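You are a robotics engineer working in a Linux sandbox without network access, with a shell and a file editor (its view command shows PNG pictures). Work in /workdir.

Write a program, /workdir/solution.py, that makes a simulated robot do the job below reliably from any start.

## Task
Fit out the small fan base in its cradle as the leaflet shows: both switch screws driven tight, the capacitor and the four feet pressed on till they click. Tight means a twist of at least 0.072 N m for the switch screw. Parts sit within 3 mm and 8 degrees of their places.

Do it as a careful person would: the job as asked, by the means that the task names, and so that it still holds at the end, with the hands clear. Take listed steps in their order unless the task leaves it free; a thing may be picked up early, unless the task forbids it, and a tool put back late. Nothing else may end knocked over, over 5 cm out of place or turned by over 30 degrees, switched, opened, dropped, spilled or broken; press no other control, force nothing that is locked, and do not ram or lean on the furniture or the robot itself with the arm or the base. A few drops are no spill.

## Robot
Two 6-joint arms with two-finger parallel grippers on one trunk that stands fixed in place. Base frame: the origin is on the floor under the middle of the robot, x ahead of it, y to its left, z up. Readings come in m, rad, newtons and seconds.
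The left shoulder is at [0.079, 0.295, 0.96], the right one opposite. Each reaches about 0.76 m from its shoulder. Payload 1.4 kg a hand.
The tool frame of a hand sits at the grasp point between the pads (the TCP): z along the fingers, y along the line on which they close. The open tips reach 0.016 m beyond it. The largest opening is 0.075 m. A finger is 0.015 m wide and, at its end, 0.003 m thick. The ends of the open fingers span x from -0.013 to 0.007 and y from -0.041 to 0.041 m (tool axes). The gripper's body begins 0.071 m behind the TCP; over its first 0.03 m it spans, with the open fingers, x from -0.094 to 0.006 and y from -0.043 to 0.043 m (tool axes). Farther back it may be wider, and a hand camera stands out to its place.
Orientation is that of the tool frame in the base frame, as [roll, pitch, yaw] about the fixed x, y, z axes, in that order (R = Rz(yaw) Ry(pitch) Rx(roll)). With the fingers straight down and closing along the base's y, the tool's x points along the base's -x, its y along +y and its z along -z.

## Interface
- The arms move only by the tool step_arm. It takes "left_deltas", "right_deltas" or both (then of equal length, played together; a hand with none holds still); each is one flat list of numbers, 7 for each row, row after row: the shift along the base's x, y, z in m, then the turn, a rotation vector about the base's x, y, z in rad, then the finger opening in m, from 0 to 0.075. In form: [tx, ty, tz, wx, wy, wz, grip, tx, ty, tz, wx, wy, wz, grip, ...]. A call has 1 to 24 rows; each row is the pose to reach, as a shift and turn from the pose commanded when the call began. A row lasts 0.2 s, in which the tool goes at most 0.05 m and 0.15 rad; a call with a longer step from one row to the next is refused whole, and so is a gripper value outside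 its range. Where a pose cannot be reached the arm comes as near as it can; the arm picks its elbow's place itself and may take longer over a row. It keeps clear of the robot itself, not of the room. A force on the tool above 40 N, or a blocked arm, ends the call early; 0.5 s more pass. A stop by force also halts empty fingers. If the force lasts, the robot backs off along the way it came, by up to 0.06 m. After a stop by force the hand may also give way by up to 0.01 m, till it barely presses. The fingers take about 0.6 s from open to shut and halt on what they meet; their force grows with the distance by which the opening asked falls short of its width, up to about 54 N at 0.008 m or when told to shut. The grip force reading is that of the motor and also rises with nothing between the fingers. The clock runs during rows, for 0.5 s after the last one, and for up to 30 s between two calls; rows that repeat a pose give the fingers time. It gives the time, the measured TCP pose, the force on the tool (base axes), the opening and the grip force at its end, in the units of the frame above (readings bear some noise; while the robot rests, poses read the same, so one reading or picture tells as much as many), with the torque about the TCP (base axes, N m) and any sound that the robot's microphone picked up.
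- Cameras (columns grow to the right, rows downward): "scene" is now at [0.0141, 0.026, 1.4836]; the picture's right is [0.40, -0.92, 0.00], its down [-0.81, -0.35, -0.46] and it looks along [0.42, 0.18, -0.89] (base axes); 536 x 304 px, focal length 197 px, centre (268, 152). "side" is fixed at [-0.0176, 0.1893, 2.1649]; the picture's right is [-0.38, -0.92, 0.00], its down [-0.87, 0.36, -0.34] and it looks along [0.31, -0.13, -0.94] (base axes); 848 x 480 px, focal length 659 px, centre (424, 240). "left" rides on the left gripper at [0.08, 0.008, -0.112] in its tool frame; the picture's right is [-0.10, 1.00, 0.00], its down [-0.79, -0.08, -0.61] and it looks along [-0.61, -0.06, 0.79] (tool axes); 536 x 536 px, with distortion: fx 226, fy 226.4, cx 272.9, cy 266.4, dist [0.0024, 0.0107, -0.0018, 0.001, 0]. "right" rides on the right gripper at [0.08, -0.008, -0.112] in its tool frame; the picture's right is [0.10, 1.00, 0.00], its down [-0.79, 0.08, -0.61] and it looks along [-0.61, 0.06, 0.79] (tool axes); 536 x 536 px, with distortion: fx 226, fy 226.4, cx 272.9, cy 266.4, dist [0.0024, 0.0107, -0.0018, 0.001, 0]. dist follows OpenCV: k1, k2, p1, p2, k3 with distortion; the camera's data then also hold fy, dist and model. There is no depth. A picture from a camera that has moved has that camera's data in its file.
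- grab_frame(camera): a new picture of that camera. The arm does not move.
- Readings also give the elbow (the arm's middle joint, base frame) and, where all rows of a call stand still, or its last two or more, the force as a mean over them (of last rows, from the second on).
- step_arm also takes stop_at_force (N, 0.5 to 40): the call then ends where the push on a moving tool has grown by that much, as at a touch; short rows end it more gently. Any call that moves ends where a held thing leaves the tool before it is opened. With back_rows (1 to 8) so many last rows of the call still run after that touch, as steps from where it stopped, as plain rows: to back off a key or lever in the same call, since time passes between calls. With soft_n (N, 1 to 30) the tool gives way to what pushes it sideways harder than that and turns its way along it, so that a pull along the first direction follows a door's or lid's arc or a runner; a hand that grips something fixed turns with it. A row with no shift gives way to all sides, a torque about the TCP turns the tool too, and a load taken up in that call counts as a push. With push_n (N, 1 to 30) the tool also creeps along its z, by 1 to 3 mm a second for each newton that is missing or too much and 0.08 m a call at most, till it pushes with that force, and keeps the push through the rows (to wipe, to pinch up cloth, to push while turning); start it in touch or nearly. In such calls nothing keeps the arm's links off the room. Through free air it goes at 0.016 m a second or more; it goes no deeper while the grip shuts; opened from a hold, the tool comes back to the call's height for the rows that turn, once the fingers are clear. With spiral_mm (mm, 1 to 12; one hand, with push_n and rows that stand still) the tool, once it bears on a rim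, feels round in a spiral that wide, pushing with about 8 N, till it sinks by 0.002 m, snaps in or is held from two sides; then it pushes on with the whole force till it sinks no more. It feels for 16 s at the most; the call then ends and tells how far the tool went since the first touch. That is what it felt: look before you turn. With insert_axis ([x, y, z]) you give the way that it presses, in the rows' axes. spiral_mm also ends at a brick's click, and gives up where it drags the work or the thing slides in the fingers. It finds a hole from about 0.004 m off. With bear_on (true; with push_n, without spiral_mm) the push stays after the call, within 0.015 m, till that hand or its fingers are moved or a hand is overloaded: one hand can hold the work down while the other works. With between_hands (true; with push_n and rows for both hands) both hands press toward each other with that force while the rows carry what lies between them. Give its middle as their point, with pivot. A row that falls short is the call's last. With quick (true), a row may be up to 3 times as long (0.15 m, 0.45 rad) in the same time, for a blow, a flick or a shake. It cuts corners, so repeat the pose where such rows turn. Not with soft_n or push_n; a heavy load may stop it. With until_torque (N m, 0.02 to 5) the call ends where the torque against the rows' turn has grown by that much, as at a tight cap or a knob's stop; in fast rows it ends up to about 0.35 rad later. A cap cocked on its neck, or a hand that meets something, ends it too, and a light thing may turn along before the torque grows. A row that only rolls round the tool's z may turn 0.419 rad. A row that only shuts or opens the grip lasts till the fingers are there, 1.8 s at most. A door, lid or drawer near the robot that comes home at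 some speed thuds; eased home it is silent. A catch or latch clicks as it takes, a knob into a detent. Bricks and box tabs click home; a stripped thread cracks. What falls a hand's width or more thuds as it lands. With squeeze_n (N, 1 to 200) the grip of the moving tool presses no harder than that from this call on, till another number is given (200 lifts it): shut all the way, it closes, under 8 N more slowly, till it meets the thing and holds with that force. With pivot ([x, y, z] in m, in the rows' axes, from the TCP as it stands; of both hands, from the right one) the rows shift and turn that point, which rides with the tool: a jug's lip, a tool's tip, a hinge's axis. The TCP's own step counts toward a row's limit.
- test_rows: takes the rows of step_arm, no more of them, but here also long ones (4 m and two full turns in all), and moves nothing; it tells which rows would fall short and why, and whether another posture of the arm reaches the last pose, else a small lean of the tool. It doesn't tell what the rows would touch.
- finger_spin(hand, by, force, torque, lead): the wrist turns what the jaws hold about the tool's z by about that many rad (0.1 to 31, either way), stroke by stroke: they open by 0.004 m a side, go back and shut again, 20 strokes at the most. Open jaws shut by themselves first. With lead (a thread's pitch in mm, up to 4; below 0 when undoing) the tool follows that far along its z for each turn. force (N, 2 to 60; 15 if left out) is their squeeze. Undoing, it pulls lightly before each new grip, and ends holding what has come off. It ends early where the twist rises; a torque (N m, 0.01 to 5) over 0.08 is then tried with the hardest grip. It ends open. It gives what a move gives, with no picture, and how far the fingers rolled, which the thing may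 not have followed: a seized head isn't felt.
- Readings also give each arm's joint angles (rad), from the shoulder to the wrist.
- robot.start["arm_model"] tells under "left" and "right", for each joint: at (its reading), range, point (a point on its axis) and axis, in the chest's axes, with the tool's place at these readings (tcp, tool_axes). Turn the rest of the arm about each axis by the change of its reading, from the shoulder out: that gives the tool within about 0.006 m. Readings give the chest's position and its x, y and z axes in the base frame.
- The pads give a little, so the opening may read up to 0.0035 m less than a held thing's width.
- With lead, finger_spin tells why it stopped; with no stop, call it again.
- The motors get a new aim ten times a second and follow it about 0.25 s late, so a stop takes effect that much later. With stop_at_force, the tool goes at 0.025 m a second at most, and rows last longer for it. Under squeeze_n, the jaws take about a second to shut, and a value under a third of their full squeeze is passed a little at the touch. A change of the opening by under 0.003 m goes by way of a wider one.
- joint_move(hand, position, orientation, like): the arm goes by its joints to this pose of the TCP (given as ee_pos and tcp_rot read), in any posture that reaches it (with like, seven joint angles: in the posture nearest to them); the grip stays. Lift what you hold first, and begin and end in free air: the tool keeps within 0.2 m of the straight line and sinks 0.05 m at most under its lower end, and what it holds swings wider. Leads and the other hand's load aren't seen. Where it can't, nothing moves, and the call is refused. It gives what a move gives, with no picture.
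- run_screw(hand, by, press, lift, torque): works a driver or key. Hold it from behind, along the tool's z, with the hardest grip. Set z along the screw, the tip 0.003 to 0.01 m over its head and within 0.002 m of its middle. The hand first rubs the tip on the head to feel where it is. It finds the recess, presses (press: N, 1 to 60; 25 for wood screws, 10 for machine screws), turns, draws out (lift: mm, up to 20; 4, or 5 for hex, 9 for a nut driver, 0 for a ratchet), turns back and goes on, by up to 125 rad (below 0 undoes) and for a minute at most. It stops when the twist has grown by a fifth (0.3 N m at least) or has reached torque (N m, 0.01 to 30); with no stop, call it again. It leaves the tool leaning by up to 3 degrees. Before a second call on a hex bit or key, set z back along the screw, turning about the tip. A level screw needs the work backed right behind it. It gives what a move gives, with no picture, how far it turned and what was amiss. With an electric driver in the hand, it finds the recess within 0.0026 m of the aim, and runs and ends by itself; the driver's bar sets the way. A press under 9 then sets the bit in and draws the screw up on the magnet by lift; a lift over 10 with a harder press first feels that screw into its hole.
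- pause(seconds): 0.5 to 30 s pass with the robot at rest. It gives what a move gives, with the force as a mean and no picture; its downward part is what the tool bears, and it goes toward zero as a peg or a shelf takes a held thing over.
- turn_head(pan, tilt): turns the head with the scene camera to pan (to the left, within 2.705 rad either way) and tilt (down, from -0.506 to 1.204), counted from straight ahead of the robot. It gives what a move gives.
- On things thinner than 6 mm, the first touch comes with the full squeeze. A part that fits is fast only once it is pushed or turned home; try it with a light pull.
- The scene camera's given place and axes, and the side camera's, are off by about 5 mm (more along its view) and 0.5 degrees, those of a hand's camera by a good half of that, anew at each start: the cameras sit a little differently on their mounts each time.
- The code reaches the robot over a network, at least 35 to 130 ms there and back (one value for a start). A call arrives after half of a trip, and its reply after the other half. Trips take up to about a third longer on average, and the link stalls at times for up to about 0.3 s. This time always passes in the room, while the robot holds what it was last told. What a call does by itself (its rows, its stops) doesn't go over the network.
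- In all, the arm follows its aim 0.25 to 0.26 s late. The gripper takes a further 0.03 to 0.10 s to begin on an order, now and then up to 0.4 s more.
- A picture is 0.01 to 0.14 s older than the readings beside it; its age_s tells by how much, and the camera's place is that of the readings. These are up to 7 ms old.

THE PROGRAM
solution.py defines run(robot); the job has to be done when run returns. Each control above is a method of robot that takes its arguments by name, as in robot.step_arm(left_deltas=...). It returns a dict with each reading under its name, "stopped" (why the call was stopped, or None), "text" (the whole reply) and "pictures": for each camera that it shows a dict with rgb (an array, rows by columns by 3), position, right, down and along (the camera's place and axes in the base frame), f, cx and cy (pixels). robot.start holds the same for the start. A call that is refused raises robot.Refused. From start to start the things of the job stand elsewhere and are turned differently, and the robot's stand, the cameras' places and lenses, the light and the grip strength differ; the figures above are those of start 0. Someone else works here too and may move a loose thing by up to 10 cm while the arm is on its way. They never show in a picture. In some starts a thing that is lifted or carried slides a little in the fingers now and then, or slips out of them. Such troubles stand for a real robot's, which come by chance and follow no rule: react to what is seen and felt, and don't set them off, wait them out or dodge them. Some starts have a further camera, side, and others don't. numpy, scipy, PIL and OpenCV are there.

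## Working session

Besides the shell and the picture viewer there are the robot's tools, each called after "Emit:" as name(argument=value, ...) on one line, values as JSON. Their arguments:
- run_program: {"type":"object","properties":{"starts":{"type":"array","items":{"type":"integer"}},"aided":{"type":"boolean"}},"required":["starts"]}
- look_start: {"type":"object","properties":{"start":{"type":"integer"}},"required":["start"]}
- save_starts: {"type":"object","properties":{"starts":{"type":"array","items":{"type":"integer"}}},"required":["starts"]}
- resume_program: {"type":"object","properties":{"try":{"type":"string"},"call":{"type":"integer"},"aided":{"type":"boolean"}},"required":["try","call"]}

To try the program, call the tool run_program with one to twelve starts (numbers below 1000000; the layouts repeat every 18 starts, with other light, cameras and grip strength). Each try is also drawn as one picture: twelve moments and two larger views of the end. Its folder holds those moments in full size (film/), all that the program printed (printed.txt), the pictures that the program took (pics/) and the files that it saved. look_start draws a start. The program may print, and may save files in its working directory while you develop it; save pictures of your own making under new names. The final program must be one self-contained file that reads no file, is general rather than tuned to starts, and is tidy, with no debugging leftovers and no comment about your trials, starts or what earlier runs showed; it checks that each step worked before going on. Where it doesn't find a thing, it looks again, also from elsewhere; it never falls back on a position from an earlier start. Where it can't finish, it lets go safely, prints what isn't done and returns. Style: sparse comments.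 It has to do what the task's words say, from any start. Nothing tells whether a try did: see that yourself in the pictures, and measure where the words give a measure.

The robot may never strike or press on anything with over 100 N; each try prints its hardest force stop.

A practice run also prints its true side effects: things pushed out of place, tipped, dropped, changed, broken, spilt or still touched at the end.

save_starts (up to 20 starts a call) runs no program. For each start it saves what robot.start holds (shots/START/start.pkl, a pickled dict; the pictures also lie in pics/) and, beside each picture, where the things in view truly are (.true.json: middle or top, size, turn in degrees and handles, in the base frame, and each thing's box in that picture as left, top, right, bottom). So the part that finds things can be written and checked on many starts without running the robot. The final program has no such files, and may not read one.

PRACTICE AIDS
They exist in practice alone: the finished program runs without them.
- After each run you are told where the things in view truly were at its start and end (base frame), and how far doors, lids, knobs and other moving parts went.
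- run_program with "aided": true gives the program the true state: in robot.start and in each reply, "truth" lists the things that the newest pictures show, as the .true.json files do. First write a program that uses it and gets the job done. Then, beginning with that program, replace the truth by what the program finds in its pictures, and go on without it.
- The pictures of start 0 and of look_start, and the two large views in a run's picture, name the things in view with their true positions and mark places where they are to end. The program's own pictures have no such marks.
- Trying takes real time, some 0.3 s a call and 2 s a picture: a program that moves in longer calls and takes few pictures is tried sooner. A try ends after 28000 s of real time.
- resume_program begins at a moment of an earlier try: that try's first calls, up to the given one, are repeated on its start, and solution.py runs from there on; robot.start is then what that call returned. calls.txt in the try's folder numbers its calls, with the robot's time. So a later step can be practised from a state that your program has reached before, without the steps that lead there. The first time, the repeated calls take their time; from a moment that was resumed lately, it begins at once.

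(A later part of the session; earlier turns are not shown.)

View /workdir/tmp/v.png

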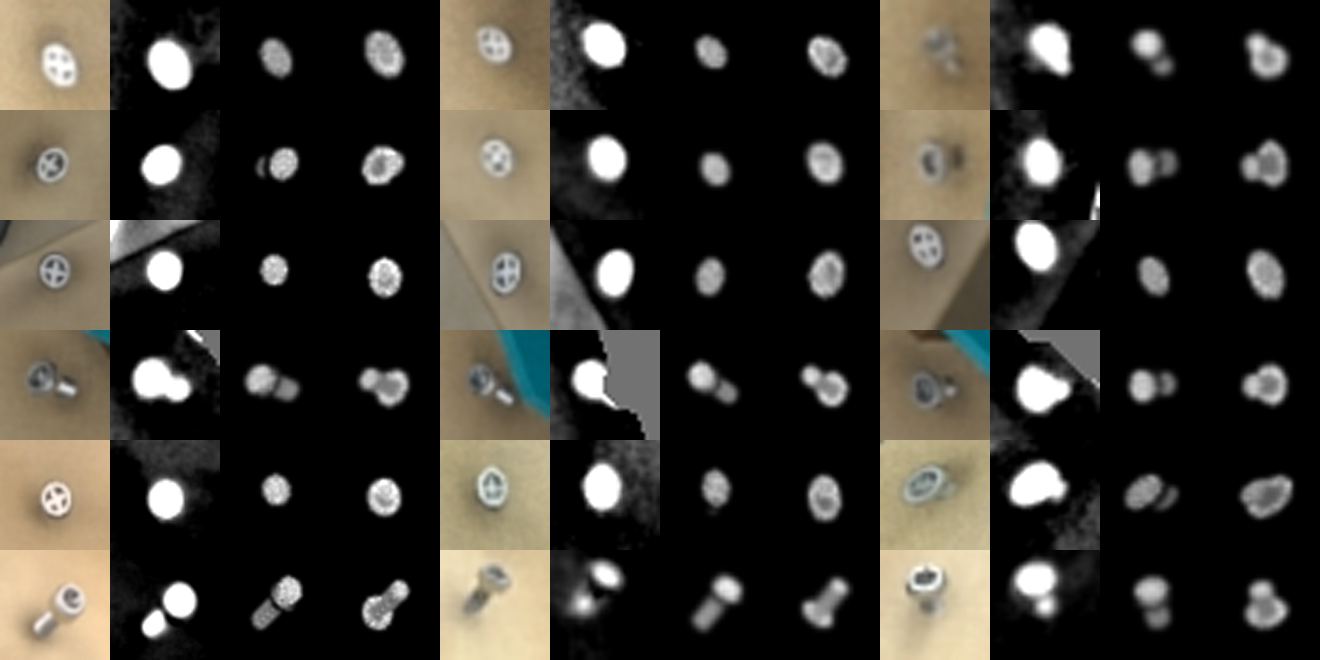

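```bash
cd /workdir && wc -l src/*.py && cat src/plan.py src/handle.py
```

```text
   285 src/arm.py
    31 src/devarm.py
   130 src/devlog.py
   448 src/find.py
    55 src/hand.py
   588 src/handle.py
    38 src/job.py
   138 src/kin.py
    85 src/kinds.py
   124 src/parts.py
   210 src/plan.py
   188 src/rake.py
   454 src/screw.py
   160 src/see.py
   107 src/shape.py
   263 src/world.py
  3304 total


# ---------------------------------------------------------------- choosing grips

def grip_costs(bench, arm, thing, T, slack, grips=None, least=0.001):
    """For each grip of the thing at the pose T the least cost of having the hand there, and the tool's pose for it."""
    G, width = grips or thing.kind.grips[:2]
    tools = T @ thing.kind.turns[:, None] @ G
    cost = np.full(tools.shape[:2], np.inf)
    ok = (abs(tools[..., 2, 1]) < (0.7 if grips else 0.125)) & (tools[..., 2, 2] < 0.05)
    room, elbow = np.zeros((2,) + ok.shape)
    q, room[ok] = arm.reach(tools[ok])
    elbow[ok] = q[:, 2]
    for w in np.unique(width):
        some = (room > 0.01) & (width == w)
        if some.any():
            hand, balls = tools[some], hand_balls(round((w + slack) / MM), arm.side)
            tips, behind = (bench.room(arm, hand, balls[(balls[:, 2] > -0.015) == near], but=thing, alone=True) for near in (True, False))
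            clear = np.minimum(tips, behind)
            eye = hand[:, :3, :3] @ unit(arm.lens[:3, 3])
            awkward = (np.arccos(-hand[:, 2, 2].clip(-1, 1)) / 0.9) ** 2 + 30 * hand[:, 2, 1] ** 2 + 7 * np.maximum(0, 1.05 - elbow[some]) ** 2
            cramped = 1.5 * np.maximum(0, 1 - room[some] / 0.2) ** 2 + 1.5 * np.maximum(0, 1 - clear / 0.004) ** 2 + 4 * (clear < 0.001)
            cramped += 3 * (least > 0) * np.maximum(0, 1 - behind / 0.012) ** 2
            blind = 1 - eye[:, 2] + 15 * np.maximum(0, eye[:, 2] - thing.kind.steepest)
            cost[some] = np.where(clear < least, np.inf, awkward + cramped + blind)
    for who, R in thing.misses if T is thing.T else []:
        cost += 4 * (who == arm.name) * np.exp((np.sum(tools[..., :3, :3] * R, (-1, -2)) - 3) / 0.2)
    best = cost.argmin(0)
    return cost.min(0), tools[best, np.arange(len(G))]


def seat_costs(bench, arm, thing, seat, grips=None, least=-0.001):
    """As grip_costs for the part in its seat; where that is hard on the hand, it may let go a little above it or aslant."""
    options = []
    for drop, lean in seat.ways:
        cost, tools = grip_costs(bench, arm, thing, shifted(bench.base @ seat.T @ pose(rot(-EY * lean)), EZ * drop), 0.005, grips, least)
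        options.append((cost + drop * 120 + lean * 15, tools, np.full(len(cost), drop)))
    cost, tools, drops = (np.array(column) for column in zip(*options))
    best = cost.argmin(0), np.arange(cost.shape[1])
    return cost[best], tools[best], drops[best]


def spare_spots(bench, thing):
    """Free places on the bench within easy reach of the left arm, of the right arm and of both."""
    grid = apply(bench.base, [(x, y, 0.004) for x in np.arange(bench.front, 0.1, 0.01) for y in np.arange(-0.42, 0.3, 0.01)])
    ball = np.zeros((1, 4))
    saved, bench.ceiling = bench.ceiling, 0
    free = np.minimum(bench.room(None, [pose(None, p) for p in grid], ball, but=thing, alone=True), bench.clutter.bare(grid) + 0.005) - thing.shape.ball[3]
    bench.ceiling = saved
    cramped = 3 * np.maximum(0, 0.03 - free) + 10 * (free < 0.008)
    away = [np.linalg.norm(grid[:, :2] - arm.root[:2], axis=1) for arm in bench.arms]
    scores = [abs(away[0] - 0.38), abs(away[1] - 0.38), np.maximum(*away)]
    return [grid[k] for k in {(score + cramped).argmin() for score in scores} if free[k] > 0.008]


class Move:
    """One arm takes the thing by a grip and brings the tool to a pose; the thing lies in the rest, or is in its seat if that is None."""

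    def __init__(self, cost, arm, G, width, take, put=None, rest=None, drop=0.0):
        self.cost, self.arm, self.G, self.width, self.take, self.put, self.rest, self.drop = cost, arm, G, width, take, put, rest, drop
        self.slack, self.room, self.rough = 0.009, 0.001, False


def next_move(bench, thing, there):
    """The first move of the cheapest way to a goal, given as by seat_costs for each arm; it may lead over up to three spare places."""
    G, width, own = thing.kind.grips
    here = [grip_costs(bench, arm, thing, thing.T, 0.009) for arm in bench.arms]
    start, goal = np.array([h[0] for h in here]) + own, np.array([t[0] for t in there])
    a, g = np.unravel_index((start + goal).argmin(), start.shape)
    best = Move((start + goal)[a, g], bench.arms[a], G[g], width[g], here[a][1][g], there[a][1][g], None, there[a][2][g])
    if best.cost > 6 and np.isfinite(start).any():
        stops = []
        for spot in spare_spots(bench, thing):
            for index, rest in enumerate(thing.kind.rests[:None if thing.rest else 1]):
                period = 2 * math.pi / (len(thing.kind.turns) if abs(rest[2, 2]) > 0.99 else 1)
                for yaw in np.arange(0, period - 1e-6, math.pi / 6):
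                    both = [grip_costs(bench, arm, thing, flat(spot[0], spot[1], TABLE, yaw) @ rest, 0.009) for arm in bench.arms]
                    stops.append((np.array([b[0] for b in both]), [b[1] for b in both], index))
        costs = np.array([s[0].ravel() for s in stops]).reshape(len(stops), start.size)
        fare = np.tile(own, 2) + 1.5
        onward = (costs + goal.ravel() + fare).min(1)
        links = np.array([(costs + row + fare).min(1) for row in costs]).reshape(len(stops), len(stops))
        for _ in range(2 if stops else 0):
            onward = np.minimum(onward, (links + onward).min(1))
        total = costs + start.ravel() + onward[:, None]
        if stops and total.min() < best.cost:
            k, a, g = np.unravel_index(total.argmin(), (len(stops),) + start.shape)
            best = Move(total.min(), bench.arms[a], G[g], width[g], here[a][1][g], stops[k][1][a][g], stops[k][2])
    return best if np.isfinite(best.cost) else None


def surface(shape, step):
    pts = []
    for face in (f for faces in shape.faces for f in faces):
        n = int(np.linalg.norm(face - face[0], axis=1).max() / step) + 2
        u, v = np.indices((n, n)).reshape(2, -1, 1) / (n - 1)
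        pts += [face[0] + u * (a - face[0] + v * (b - a)) for a, b in zip(face[1:], face[2:])]
    pts = np.vstack(pts)
    return pts[np.unique(np.round(pts / step), axis=0, return_index=True)[1]]


def pinch(bench, arm, thing):
    """The best way to nip a thing that no proper grip can get at, found by sampling round the best so far."""
    size, rng = thing.shape.ball[3], bench.rng
    pts = apply(thing.T, surface(thing.shape, size / 10))
    top = np.r_[thing.at[:2], pts[:, 2].max() - 0.003]
    heading = math.atan2(*(top - arm.root)[1::-1])

    def poses(x):
        tools = np.tile(np.eye(4), (len(x), 1, 1))
        tools[:, :3, :3] = Rotation.from_euler('ZYX', x[:, :3] + (heading, 0, 0)).as_matrix() @ DOWN
        tools[:, :3, 3] = top + x[:, 3:] * size - tools[:, :3, 2] * 0.012
        return tools

    def rate(x):
        tools = poses(x)
        q, spare = arm.reach(tools)
        merit, width, clear = np.minimum(0, spare - 0.02) * 100 - 50, np.zeros(len(x)), np.zeros(len(x))
        for k in np.nonzero(spare > 0)[0]:
            p = apply(inv(tools[k]), pts) / MM
            inside = pad_overlap(p[:, ::2])
            if (inside > 0).sum() > 3:
                ends, near = np.sort(p[inside > 0, 1])[[0, 1, 2, -3, -2, -1]], p[inside > -3, 1]
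                tools[k], width[k] = tools[k] @ pose(None, EY * (near.max() + near.min()) / 2 * MM), np.ptp(near) * MM
                bite = min(inside[s * (p[:, 1] - ends.mean()) > 0.36 * np.ptp(p[inside > -6, 1])].max(initial=-3) for s in (1, -1))
                axes = abs(tools[k][:3, 1] @ thing.T[:3, :3])
                askew = math.acos(min(1, max(math.hypot(*axes[:2]), axes[2]) if thing.kind.round else axes.max()))
                merit[k] = min(bite, 4) - 3 * max(0, 2.5 - bite) - (askew / 0.4) ** 2 - 20 * max(0, askew - 0.55) - 4 * max(0, 0.65 - q[k, 2])
                merit[k] -= 30 * (width[k] > 0.06)
        gaps = np.ceil(width / 0.002) * 2 + 4
        for gap in np.unique(gaps[width > 0]):
            some = (gaps == gap) & (width > 0)
            clear[some] = bench.room(arm, tools[some], hand_balls(int(gap), arm.side), but=thing, alone=True) / MM
        merit += np.minimum(clear, 2) + 0.3 * np.minimum(clear, 6) + np.minimum(0, arm.reach(tools)[1] - 0.02) * 100
        for who, R in thing.misses:
            merit -= 2 * (who == arm.name) * np.exp((np.sum(tools[:, :3, :3] * R, (1, 2)) - 3) / 0.1)
        return merit, tools, width, clear * MM

    x = rng.uniform(-1, 1, (40000, 6)) * (3.1, 1.2, 0.7, 0.4, 0.4, 0.1)
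    x = x[arm.reach(poses(x))[1] > 0][:400]
    if not len(x):
        return None
    merit = rate(x)[0]
    for spread in np.geomspace(0.25, 0.02, 12):
        keep = np.argsort(-merit)[:max(5, int(spread * 160))]
        new = x[rng.choice(keep, 300)] + rng.normal(0, spread, (300, 6)) * (1, 0.6, 1, 1, 1, 0.6)
        x, merit = np.vstack([x[keep], new]), np.r_[merit[keep], rate(new)[0]]
    merit, tool, width, clear = (r[0] for r in rate(x[[merit.argmax()]]))
    move = Move(10 - merit, arm, inv(thing.T) @ tool, width, tool)
    move.slack, move.room, move.rough = 0.006, min(clear, 0.001) - 0.001, True
    return move if merit > -12 else None


def any_move(bench, thing):
    """A move that only gets the thing into a hand, to be laid down somewhere handier."""
    G, width, own = thing.kind.grips
    moves = []
    for arm in bench.arms:
        cost, tools = grip_costs(bench, arm, thing, thing.T, 0.009)
        g = (cost + own).argmin()
        moves.append(Move(cost[g] + own[g], arm, G[g], width[g], tools[g]))
    if min(move.cost for move in moves) > 9:
        moves += [move for move in (pinch(bench, arm, thing) for arm in bench.arms) if move]
    best = min(moves, key=lambda move: move.cost)
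    if not np.isfinite(best.cost):
        raise Trouble('the %s is out of reach' % thing.name)
    return best


def choose(bench, seat):
    """Which loose part goes to the seat, and its first move; parts of a kind are shared out among their seats."""
    for arm in bench.arms:
        arm.fix = np.eye(4)
    seats = [seat] + [s for s in SEATS if s.name == seat.name and s is not seat and not s.done]
    loose = [t for t in bench.things if t.name == seat.name and t.T is not None and not t.fitted]
    if len(loose) < len(seats):
        raise Trouble('a %s is not to be found' % seat.name)
    order = (0,)
    if len(loose) > 1:
        here = [[grip_costs(bench, arm, t, t.T, 0.009)[0] for arm in bench.arms] for t in loose]
        there = [[seat_costs(bench, arm, loose[0], s)[0] for arm in bench.arms] for s in seats]
        costs = np.array([[min(15, (np.array(h) + t + loose[0].kind.grips[2]).min()) for t in there] for h in here])
        costs[:, 0] -= [50 * (math.dist(t.at, apply(bench.base @ seat.T, t.kind.middle)) < 0.02) for t in loose]
        order = min(itertools.permutations(range(len(loose)), len(seats)), key=lambda p: sum(costs[i][k] for k, i in enumerate(p)) + 0.01 * costs[p[0]][0])
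    thing = loose[order[0]]
    there = [seat_costs(bench, arm, thing, seat) for arm in bench.arms]
    move = next_move(bench, thing, there)
    if move is None or len(thing.misses) > 1 and move.cost > 12:
        if not any(np.isfinite(costs).any() for costs, _, _ in there):
            raise Trouble('no hand can get at the seat of the ' + seat.name)
        move = any_move(bench, thing)
    return thing, move


class Seat:
    """A part's place in the base. depth: how far it goes down after it first meets something. drop: how high it may be let go.
    near: the height under which it is surely in."""

    def __init__(self, name, x, y, z, depth, near, drop=0.0, clicks=False, fine=0.75, push=1.0, leans=()):
        self.name, self.T, self.done, self.fast = name, flat(x * MM, y * MM, z * MM), False, False
        self.depth, self.near, self.clicks, self.fine, self.push = depth * MM, near * MM, clicks, fine, push
        self.ways = [(d * MM, 0) for d in np.linspace(0, drop, 4 if drop else 1)] + [(lean * 0.01, lean) for lean in leans]


SEATS = ([Seat(colour + ' key', -34, y, FLOOR - 12.5, 12.5, 2.5, 4) for colour, y in (('red', 33), ('white', 11), ('yellow', -11), ('blue', -33))]
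         + [Seat('switch', -34, 0, BOSS, 8.6, 2, leans=(0.05, 0.1))]
         + [Seat('screw', -34, y, BOSS - 4.3, 7.3, 2, fine=0.6, push=0.6) for y in (61, -61)]
         + [Seat('capacitor', 18, -47, FLOOR, 9, 5, clicks=True), Seat('terminal', 6, 8, FLOOR, 10, 2.5, 3), Seat('weight', 18, 55, FLOOR, 13, 2.5, 3),
            Seat('grommet', 73.65, 0, 62.4, 17.6, 2.5, 10), Seat('plate', 0, 0, POST, 3.2, 1.2)]
         + [Seat('foot', x, y, RIM - 11.5, 11.5, 5.5, clicks=True, fine=0.6) for x, y in POSTS])


# ---------------------------------------------------------------- taking, carrying and fitting

def nearest_turn(kind, T, like):
    """Of the poses that look the same as T the one nearest to another."""
    if kind.round:
        x = T[:3, :3].T @ like[:3, 0]
        return T @ flat(0, 0, 0, math.atan2(x[1], x[0]))
    return max((T @ turn for turn in kind.turns), key=lambda S: np.trace(S[:3, :3].T @ like[:3, :3]))


def best_fit(view, shape, starts, stiff, prior, reaches=(4, 3, 2, 1.5, 1.5)):
    return max((fit_edges(shape, T, [view], stiff, reaches, prior) for T in starts), key=lambda fit: fit.score)


def unhide(view, T):
    view.hiders = [h for h in view.hiders if h[1] is not T]


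def shows(view, shape, T):
    """The share of the shape's edges that the picture could show."""
    return len(view.visible(shape, T)) / max(1, len(shape.seen(apply(inv(T), view.T[:3, 3]))))


def presence(view, thing, T):
    """The share of the thing's outline in the picture that is filled with its colour."""
    mask = paint(view, np.zeros(view.odd.shape, np.uint8), thing.shape, T)
    y, x = np.nonzero(cv2.erode(mask, np.ones((3, 3))))
    y, x = y[::1 + len(y) // 300], x[::1 + len(y) // 300]
    ok = ~view.hidden(view.on_level(np.c_[x, y], apply(T, thing.kind.middle)[2])) if len(x) else np.zeros(0, bool)
    return np.mean((view.odd[y, x] & np.isin(view.colour[y, x], FAMILY[thing.kind.colour]))[ok]) if ok.sum() > 8 else 0.0


def refit(view, thing, prior, spread=()):
    """Fits of a lying thing from starts spread across the line of sight. Without the base in view, the camera's height is in doubt."""
    ray, doubt = unit(thing.at - view.T[:3, 3]), np.array([0.003, 0.003, 0.001 if view.share > 0.6 else 0.002])
    if thing.name == 'screw':
        glint, middle = Glint(view, thing.at, 0.009), pose(None, thing.at)
        turns = (0, -0.15, 0.15, -0.3, 0.3) if len(spread) and thing.rest == 1 else (0,)
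        return [glint.match(middle @ flat(0, 0, 0, turn) @ inv(middle) @ thing.T, doubt) for turn in turns]
    side = unit(np.cross(ray, EZ))
    up = np.cross(side, ray)
    starts = [shifted(thing.T, u * side + v * doubt ** 2 * up / (doubt ** 2 @ up ** 2)) for u, v in ((0, 0), *spread)]
< truncated lines 273-507 >
...hing.at, tru(thing.name.split()[-1], thing.at))
    return True


def aim(arm, goal, tip, hover, shift, lean, spin, tries):
    """Hold the tool so that lowering it by the shoulder brings it to the goal; tip is the point that counts."""
    lever = arm.tool()[:3, :3] @ tip
    moved = np.block([[np.eye(3), np.cross(lever, np.eye(3))], [np.zeros((3, 3)), np.eye(3)]])
    arc = moved @ arm.chain.jacobian(arm.q)[:, 1]
    along = np.eye(6) - np.outer(arc / arc[2] * (1, 1, 0, 1, 1, 1), np.eye(6)[2])
    return arm.settle(goal, leeway(np.eye(3), (shift, shift, 2), (lean, lean, spin)) @ along @ moved, np.eye(6)[2] * hover / 0.002, tries)


def press(arm, tip, forces):
    """Push down harder and harder; True at a click."""
    before = arm.clicks
    for force in forces:
        arm.dip(0.001, force, tip)
        say(' push', force, arm.clicks - before)
        if arm.clicks > before:
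            return True
    return False


class Fitting:
    """Brings the thing that an arm holds into its seat, which it may be let go above by drop."""

    def __init__(self, bench, arm, seat, goal, drop):
        self.bench, self.arm, self.thing, self.seat, self.goal, self.drop = bench, arm, arm.load, seat, goal, drop
        self.aside, self.touches = np.zeros(3), 0

    def tool(self, height):
        return shifted(self.goal, EZ * height + self.aside) @ inv(self.thing.held)

    def at(self, height):
        return self.arm.solve(self.tool(height))[0]

    @property
    def error(self):
        return (self.arm.tool() @ self.thing.held - self.goal)[:3, 3]

    @property
    def tip(self):
        return self.thing.held[:3, 3]

    def see(self, tag=None):
        self.view = watch_load(self.bench.look(self.arm))
        if tag:
            say(tag, untwist(inv(self.goal) @ self.arm.tool() @ self.thing.held)[3:] * 1e3, 'xyz', self.error * 1e3, 'base %.2f' % self.view.share,
                tru_in(self.bench, self.thing, self.goal), pic=(self.view, self.thing.shape, self.arm.tool() @ self.thing.held) if tag == ' stuck' else None)
        return self.error[2]

    def watched(self, height):
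        self.see()
        return self.tool(height)

    def learn(self):
        """The camera tells little about the distance to the thing; the height at which it bears beside its seat does."""
        ray = unit(self.tip - self.arm.lens[:3, 3])
        loose = np.outer(ray, ray) * (4 if self.thing.kind.round else 2) / (1 + 4 * self.touches) + np.diag([0.1, 0, 0.1])
        up = self.arm.tool()[2, :3]
        self.thing.held = shifted(self.thing.held, loose @ up / (up @ loose @ up + 0.3) * np.clip(self.seat.depth - self.error[2], -0.005, 0.005))
        self.touches += 1

    def lift(self):
        self.arm.follow([self.at(h) for h in np.linspace(self.error[2], self.seat.depth + 0.005, 3)[1:]], pace=0.3)

    def feel(self):
        """Set a stem down beside its hole on purpose, to learn where its end is."""
        arm, seat, side = self.arm, self.seat, upright_axes(self.tool(0))[:, 1] * 0.004
        self.aside = max((side, -side), key=lambda d: self.bench.room(arm, shifted(self.tool(seat.depth), d), arm.balls()[:-len(self.thing.shape.skin)], alone=True)[0])
        aim(arm, lambda: self.watched(seat.depth), self.tip, 0.004, 1.0, 30, 90, 5)
        height = self.error[2]
        for depth in (height - seat.depth + 0.001, 0.003, 0.003):
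            arm.dip(depth)
            before, height = height, self.see(' feel')
            if before - height < 0.0008:
                self.touches = 0
                self.learn()
                break
        self.lift()
        self.aside = np.zeros(3)

    def enter(self):
        arm, seat, size = self.arm, self.seat, self.thing.shape.ball[3]
        n = len(arm.dbg)
        off = aim(arm, lambda: self.watched(seat.depth), self.tip, 0.0035, seat.fine, min(30, 1.2 / size), 90 if self.thing.kind.round else min(25, 0.6 / size), 8)
        say(' aim %.1f n %d q2 %.2f' % (off, len(arm.dbg) - n, arm.q[2]), self.error * 1e3, 'aside', self.aside[:2] * 1e3)
        if off > 3:
            return False
        low = max(seat.depth - 0.006, self.drop - 0.001, -0.002)
        arm.dip(self.error[2] - low)
        height = self.see(' dip')
        if height > seat.depth + 0.002:
            arm.dip(height - low, 1.5, self.tip)
            height = self.see(' dip again')
        level = height
        for turn, force in enumerate(np.array([2.5, 4, 6]) * seat.push):
            if height < self.drop + seat.near or turn and height > seat.depth - 0.002:
                break
            arm.shake([arm.q, self.at(max(self.drop - 0.001, height - 0.005))], [0.9] * 4, -EZ * force, self.tip)
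            height = self.see(' shaken')
        if height < self.drop + seat.near:
            return True
        self.see(' stuck')
        if abs(height - level) < 0.0015 and level > seat.depth - (0.0015 if self.touches else 0.003):
            self.learn()
        return False

    def press(self):
        """True if the part is as good as home; a slanting finger may bear on something just before the click."""
        return press(self.arm, self.tip, (6, 10, 14)) or self.see(' no click') < 0.003

    def come_over(self):
        arm, seat = self.arm, self.seat
        heights = seat.depth + np.array([0.02, 0.03, 0.045, 0.06])
        high = next((h for h in heights if self.bench.room(arm, self.tool(h), alone=True)[0] > 0.012), heights[-1])
        if not self.bench.travel(arm, self.bench.raised(arm, self.at(seat.depth), high - seat.depth)):
            return False
        self.see()
        if self.bench.room(arm, self.tool(seat.depth + 0.008), alone=True)[0] < 0.006:
            arm.settle(lambda: self.watched(high), leeway(np.eye(3), (1.5, 1.5, 6), 30), tries=4)
        arm.follow([self.at(h) for h in np.linspace(high, seat.depth + 0.006, 4)[1:]], pace=0.3)
        return True

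    def run(self):
        arm, seat, clicks = self.arm, self.seat, self.arm.clicks
        for attempt in range(12):
            if attempt == 5:
                back_off(self.bench, arm)
                if self.bench.travel(arm, self.thing.gauged_at):
                    gauge(self.bench.look(arm))
            if attempt in (0, 5):
                self.aside = np.zeros(3)
                if not self.come_over():
                    return False
                if self.thing.kind.round:
                    self.feel()
            entered = self.enter()
            if (arm.clicks > clicks or entered and self.press()) if seat.clicks else entered:
                say('IN', self.thing.name, 'attempt', attempt)
                return True
            self.lift()
            self.aside = np.r_[COMPASS[attempt * 7 % 16], 0] * 0.0005 * math.sqrt(attempt if attempt < 5 else attempt - 4)
        back_off(self.bench, arm)
        return False


def push_home(bench, thing, forces):
    """Press on the thing's top with the tips of the shut fingers. True at a click."""
    top, G = EZ * thing.shape.hull[:, 2].max(), []
    for yaw, lean in itertools.product(np.arange(0, 2 * math.pi / len(thing.kind.turns), math.pi / 12), np.radians(np.arange(-50, 51, 10))):
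        R = rot(EZ * yaw) @ rot(EY * lean) @ DOWN
        G.append(pose(R, top - R @ (0.00575 if R[2, 0] < -0.01 else -0.0043 if R[2, 0] > 0.01 else 0.0007, 0, 0.016)))
    options = [(arm, *grip_costs(bench, arm, thing, thing.T, 0, (np.array(G), np.zeros(len(G))))) for arm in bench.arms]
    arm, cost, tools = min(options, key=lambda o: o[1].min())
    if not np.isfinite(cost.min()):
        return False
    tool = tools[cost.argmin()]
    tip = apply(inv(tool) @ thing.T, top)
    say('push home', thing.name, arm.name, 'cost %.1f tilt %.0f' % (cost.min(), math.degrees(math.acos(min(1, -tool[2, 2])))))

    def watched():
        bench.look(arm)
        return tool

    bench.park(arm.partner)
    if not bench.travel(arm, bench.raised(arm, arm.solve(tool)[0], 0.03), 0):
        return False
    arm.follow([arm.solve(shifted(watched(), EZ * 0.01))[0]], pace=0.3)
    clicks = arm.clicks
    if aim(arm, watched, tip, 0.007, 1.3, 50, 150, 5) < 3:
        arm.dip((arm.tool() - tool)[2, 3] + 0.001)
        if arm.clicks == clicks:
            press(arm, tip, forces)
        say(' pushed', (arm.tool() - watched())[:3, 3] * 1e3, arm.clicks - clicks)
    back_off(bench, arm, thing)
    return arm.clicks > clicks


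def sits(view, thing):
    """Whether the picture shows the thing down in its seat."""
    unhide(view, thing.T)
    stiff = [0.0006, 0.0006, 0.004, 0.04, 0.04, 0.001 if thing.kind.round else 0.03]
    fit = best_fit(view, thing.shape, [shifted(thing.T, EZ * h * MM) for h in (0, 3, 6, 9, 12)], stiff, thing.T)
    say('check', thing.name, 'share %.2f n %d base %.2f' % (fit.share, fit.count, view.share), untwist(inv(thing.T) @ fit.T) * 1e3, tru_in(None, thing, thing.T), pic=(view, thing.shape, fit.T))
    return fit.share > 0.6 and fit.count > 20 and (fit.T - thing.T)[2, 3] < 0.0025 and fit.T[2, 2] > math.cos(0.09)


def near_seat(views, thing):
    """The pose of a thing that has stayed on or near its seat, by these pictures together; None if it does not show there."""
    lean, pivot = min(0.45, 0.008 / thing.shape.ball[3]), pose(None, thing.kind.middle)
    ways = [(np.zeros(2), np.zeros(2))] + [(d * 0.003, d[::-1] * (-s, s)) for d in COMPASS[::2] for s in (0, lean)]
    starts = [thing.T @ pivot @ pose(rot((*turn, 0)), (*shift, h * MM)) @ inv(pivot) for shift, turn in ways for h in (0, 5, 10)]
    stiff = [0.003, 0.003, 0.005, 0.2, 0.2, 0.001 if thing.kind.round else 0.15]
    fit = max((fit_edges(thing.shape, T, views, stiff, (4, 3, 2, 1.5, 1.5)) for T in starts), key=lambda fit: fit.score)
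    say('near seat', thing.name, 'share %.2f n %d' % (fit.share, fit.count), untwist(inv(thing.T) @ fit.T) * 1e3, pic=[(view, thing.shape, fit.T) for view in views])
    return fit.T if fit.share > 0.55 and fit.count > 20 * len(views) else None


def check_seat(bench, arm, thing):
    """True if the thing sits. One that stands proud is pushed down; one that lies amiss is found anew."""
    if sits(bench.look(arm), thing):
        return True
    seat, at = thing.T, thing.at
    for last in (False, True):
        views = []
        for spin in (None, 1.1, -1.1):
            view = glance(bench, at, 0.14 + thing.shape.ball[3], show=thing.skin, spin=spin) if len(views) < 2 else None
            if view is not None:
                if sits(view, thing):
                    return True
                views.append(view)
        T = near_seat(views, thing) if views else None
        if T is None:
            try:
                recover(bench, thing, at, views)
            except Missing:
                thing.T = seat
            return math.dist(thing.at, at) < 0.002
        shift, turn = apply(T, thing.kind.middle) - at, np.linalg.norm(rotvec(T[:3, :3] @ seat[:3, :3].T))
        if np.linalg.norm(shift) < 0.0025 and turn < 0.1:
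            return True
        if last or thing.name == 'screw' or np.linalg.norm(shift[:2]) > 0.003 or turn > 0.2:
            thing.T, thing.rest = T, 0
            return False
        push_home(bench, thing, (3, 6))


def insert(bench, arm, seat):
    thing, clicks = arm.load, arm.clicks
    cost, tools, drop = seat_costs(bench, arm, thing, seat, (inv(thing.held)[None], np.array([thing.width])), -0.003)
    if not np.isfinite(cost[0]):
        say('held badly')
        return False
    goal = shifted(tools[0] @ thing.held, -EZ * drop[0])
    if not Fitting(bench, arm, seat, goal, drop[0]).run():
        return False
    release(bench, arm)
    thing.T = nearest_turn(thing.kind, bench.base @ seat.T, goal)
    if seat.clicks:
        seat.fast = arm.clicks > clicks or any(push_home(bench, thing, (6, 10, 14, 18)) for _ in range(2))
    thing.fitted = seat.fast or check_seat(bench, arm, thing)
    return thing.fitted


def put_aside(bench, arm):
    """Lay the load down wherever the hand can, at need tilted as it is held. True if it is known how it lies then."""
    thing, options = arm.load, []
    bench.park(arm.partner)
    grips = inv(thing.held)[None], np.array([thing.width])
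    rests = list(enumerate(thing.kind.rests + [thing.kind.resting((arm.tool() @ thing.held)[:3, :3])]))[thing.name == 'driver':]
    for spot in spare_spots(bench, thing):
        for (index, rest), yaw in itertools.product(rests, np.arange(0, 2 * math.pi, math.pi / 6)):
            cost, tools = grip_costs(bench, arm, thing, flat(spot[0], spot[1], TABLE, yaw) @ rest, 0.009, grips, -0.001)
            options.append((cost[0] + 3 * (index > 0) + 12 * (index == rests[-1][0]), tools[0], index))
    for cost, tool, index in sorted(options, key=lambda o: o[0])[:12:3]:
        if np.isfinite(cost) and set_down(bench, arm, tool @ thing.held, index):
            return index < rests[-1][0]
    raise Trouble('there is no place to lay down the ' + thing.name)


def carry_out(bench, thing, move, seat=None):
    """Make the move and cope with what goes amiss. True if the thing has been taken."""
    arm = move.arm
    say('move', thing.name, arm.name, 'cost %.1f' % move.cost, 'tilt %.0f' % math.degrees(math.acos(min(1, -move.take[2, 2]))), move.rest, move.drop, 'rough' * move.rough)
    bench.park(arm.partner)
    try:
        if not take(bench, move, thing):
            return False
        if move.put is not None and move.rest is None:
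            seat.done = insert(bench, arm, seat)
        elif move.put is not None and arm.reach(move.put @ inv(move.G) @ inv(thing.held))[1] > 0:
            set_down(bench, arm, move.put @ inv(move.G), move.rest)
        if arm.load and (not put_aside(bench, arm) or move.rough):
            recover(bench, thing, thing.at)
    except Dropped:
        look_for_dropped(bench, arm)
    return True


def look_for_dropped(bench, arm):
    say('DROPPED')
    thing, near = arm.load, arm.tool()[:3, 3]
    thing.held = arm.load = None
    back_off(bench, arm)
    recover(bench, thing, near)


def fit_part(bench, seat):
    for _ in range(12):
        carry_out(bench, *choose(bench, seat), seat)
        if seat.done:
            return
    raise Trouble('the %s does not go in' % seat.name)


def bring_feet_round(bench):
    """Fetch the feet that the hands could no longer get at once the plate is on."""
    ghosts = [Thing(seat.name, bench.base @ seat.T, 0) for seat in SEATS if seat.name in ('plate', 'foot')]
    for foot in [t for t in bench.things if t.name == 'foot']:
        for _ in range(4):
            for arm in bench.arms:
                arm.fix = np.eye(4)
            bench.things += ghosts
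            cost = min(grip_costs(bench, arm, foot, foot.T, 0.009)[0].min() for arm in bench.arms)
            del bench.things[-len(ghosts):]
            move = any_move(bench, foot) if cost > 6 else None
            if move is None or move.cost > cost - 1.5 or carry_out(bench, foot, move):
                break
```

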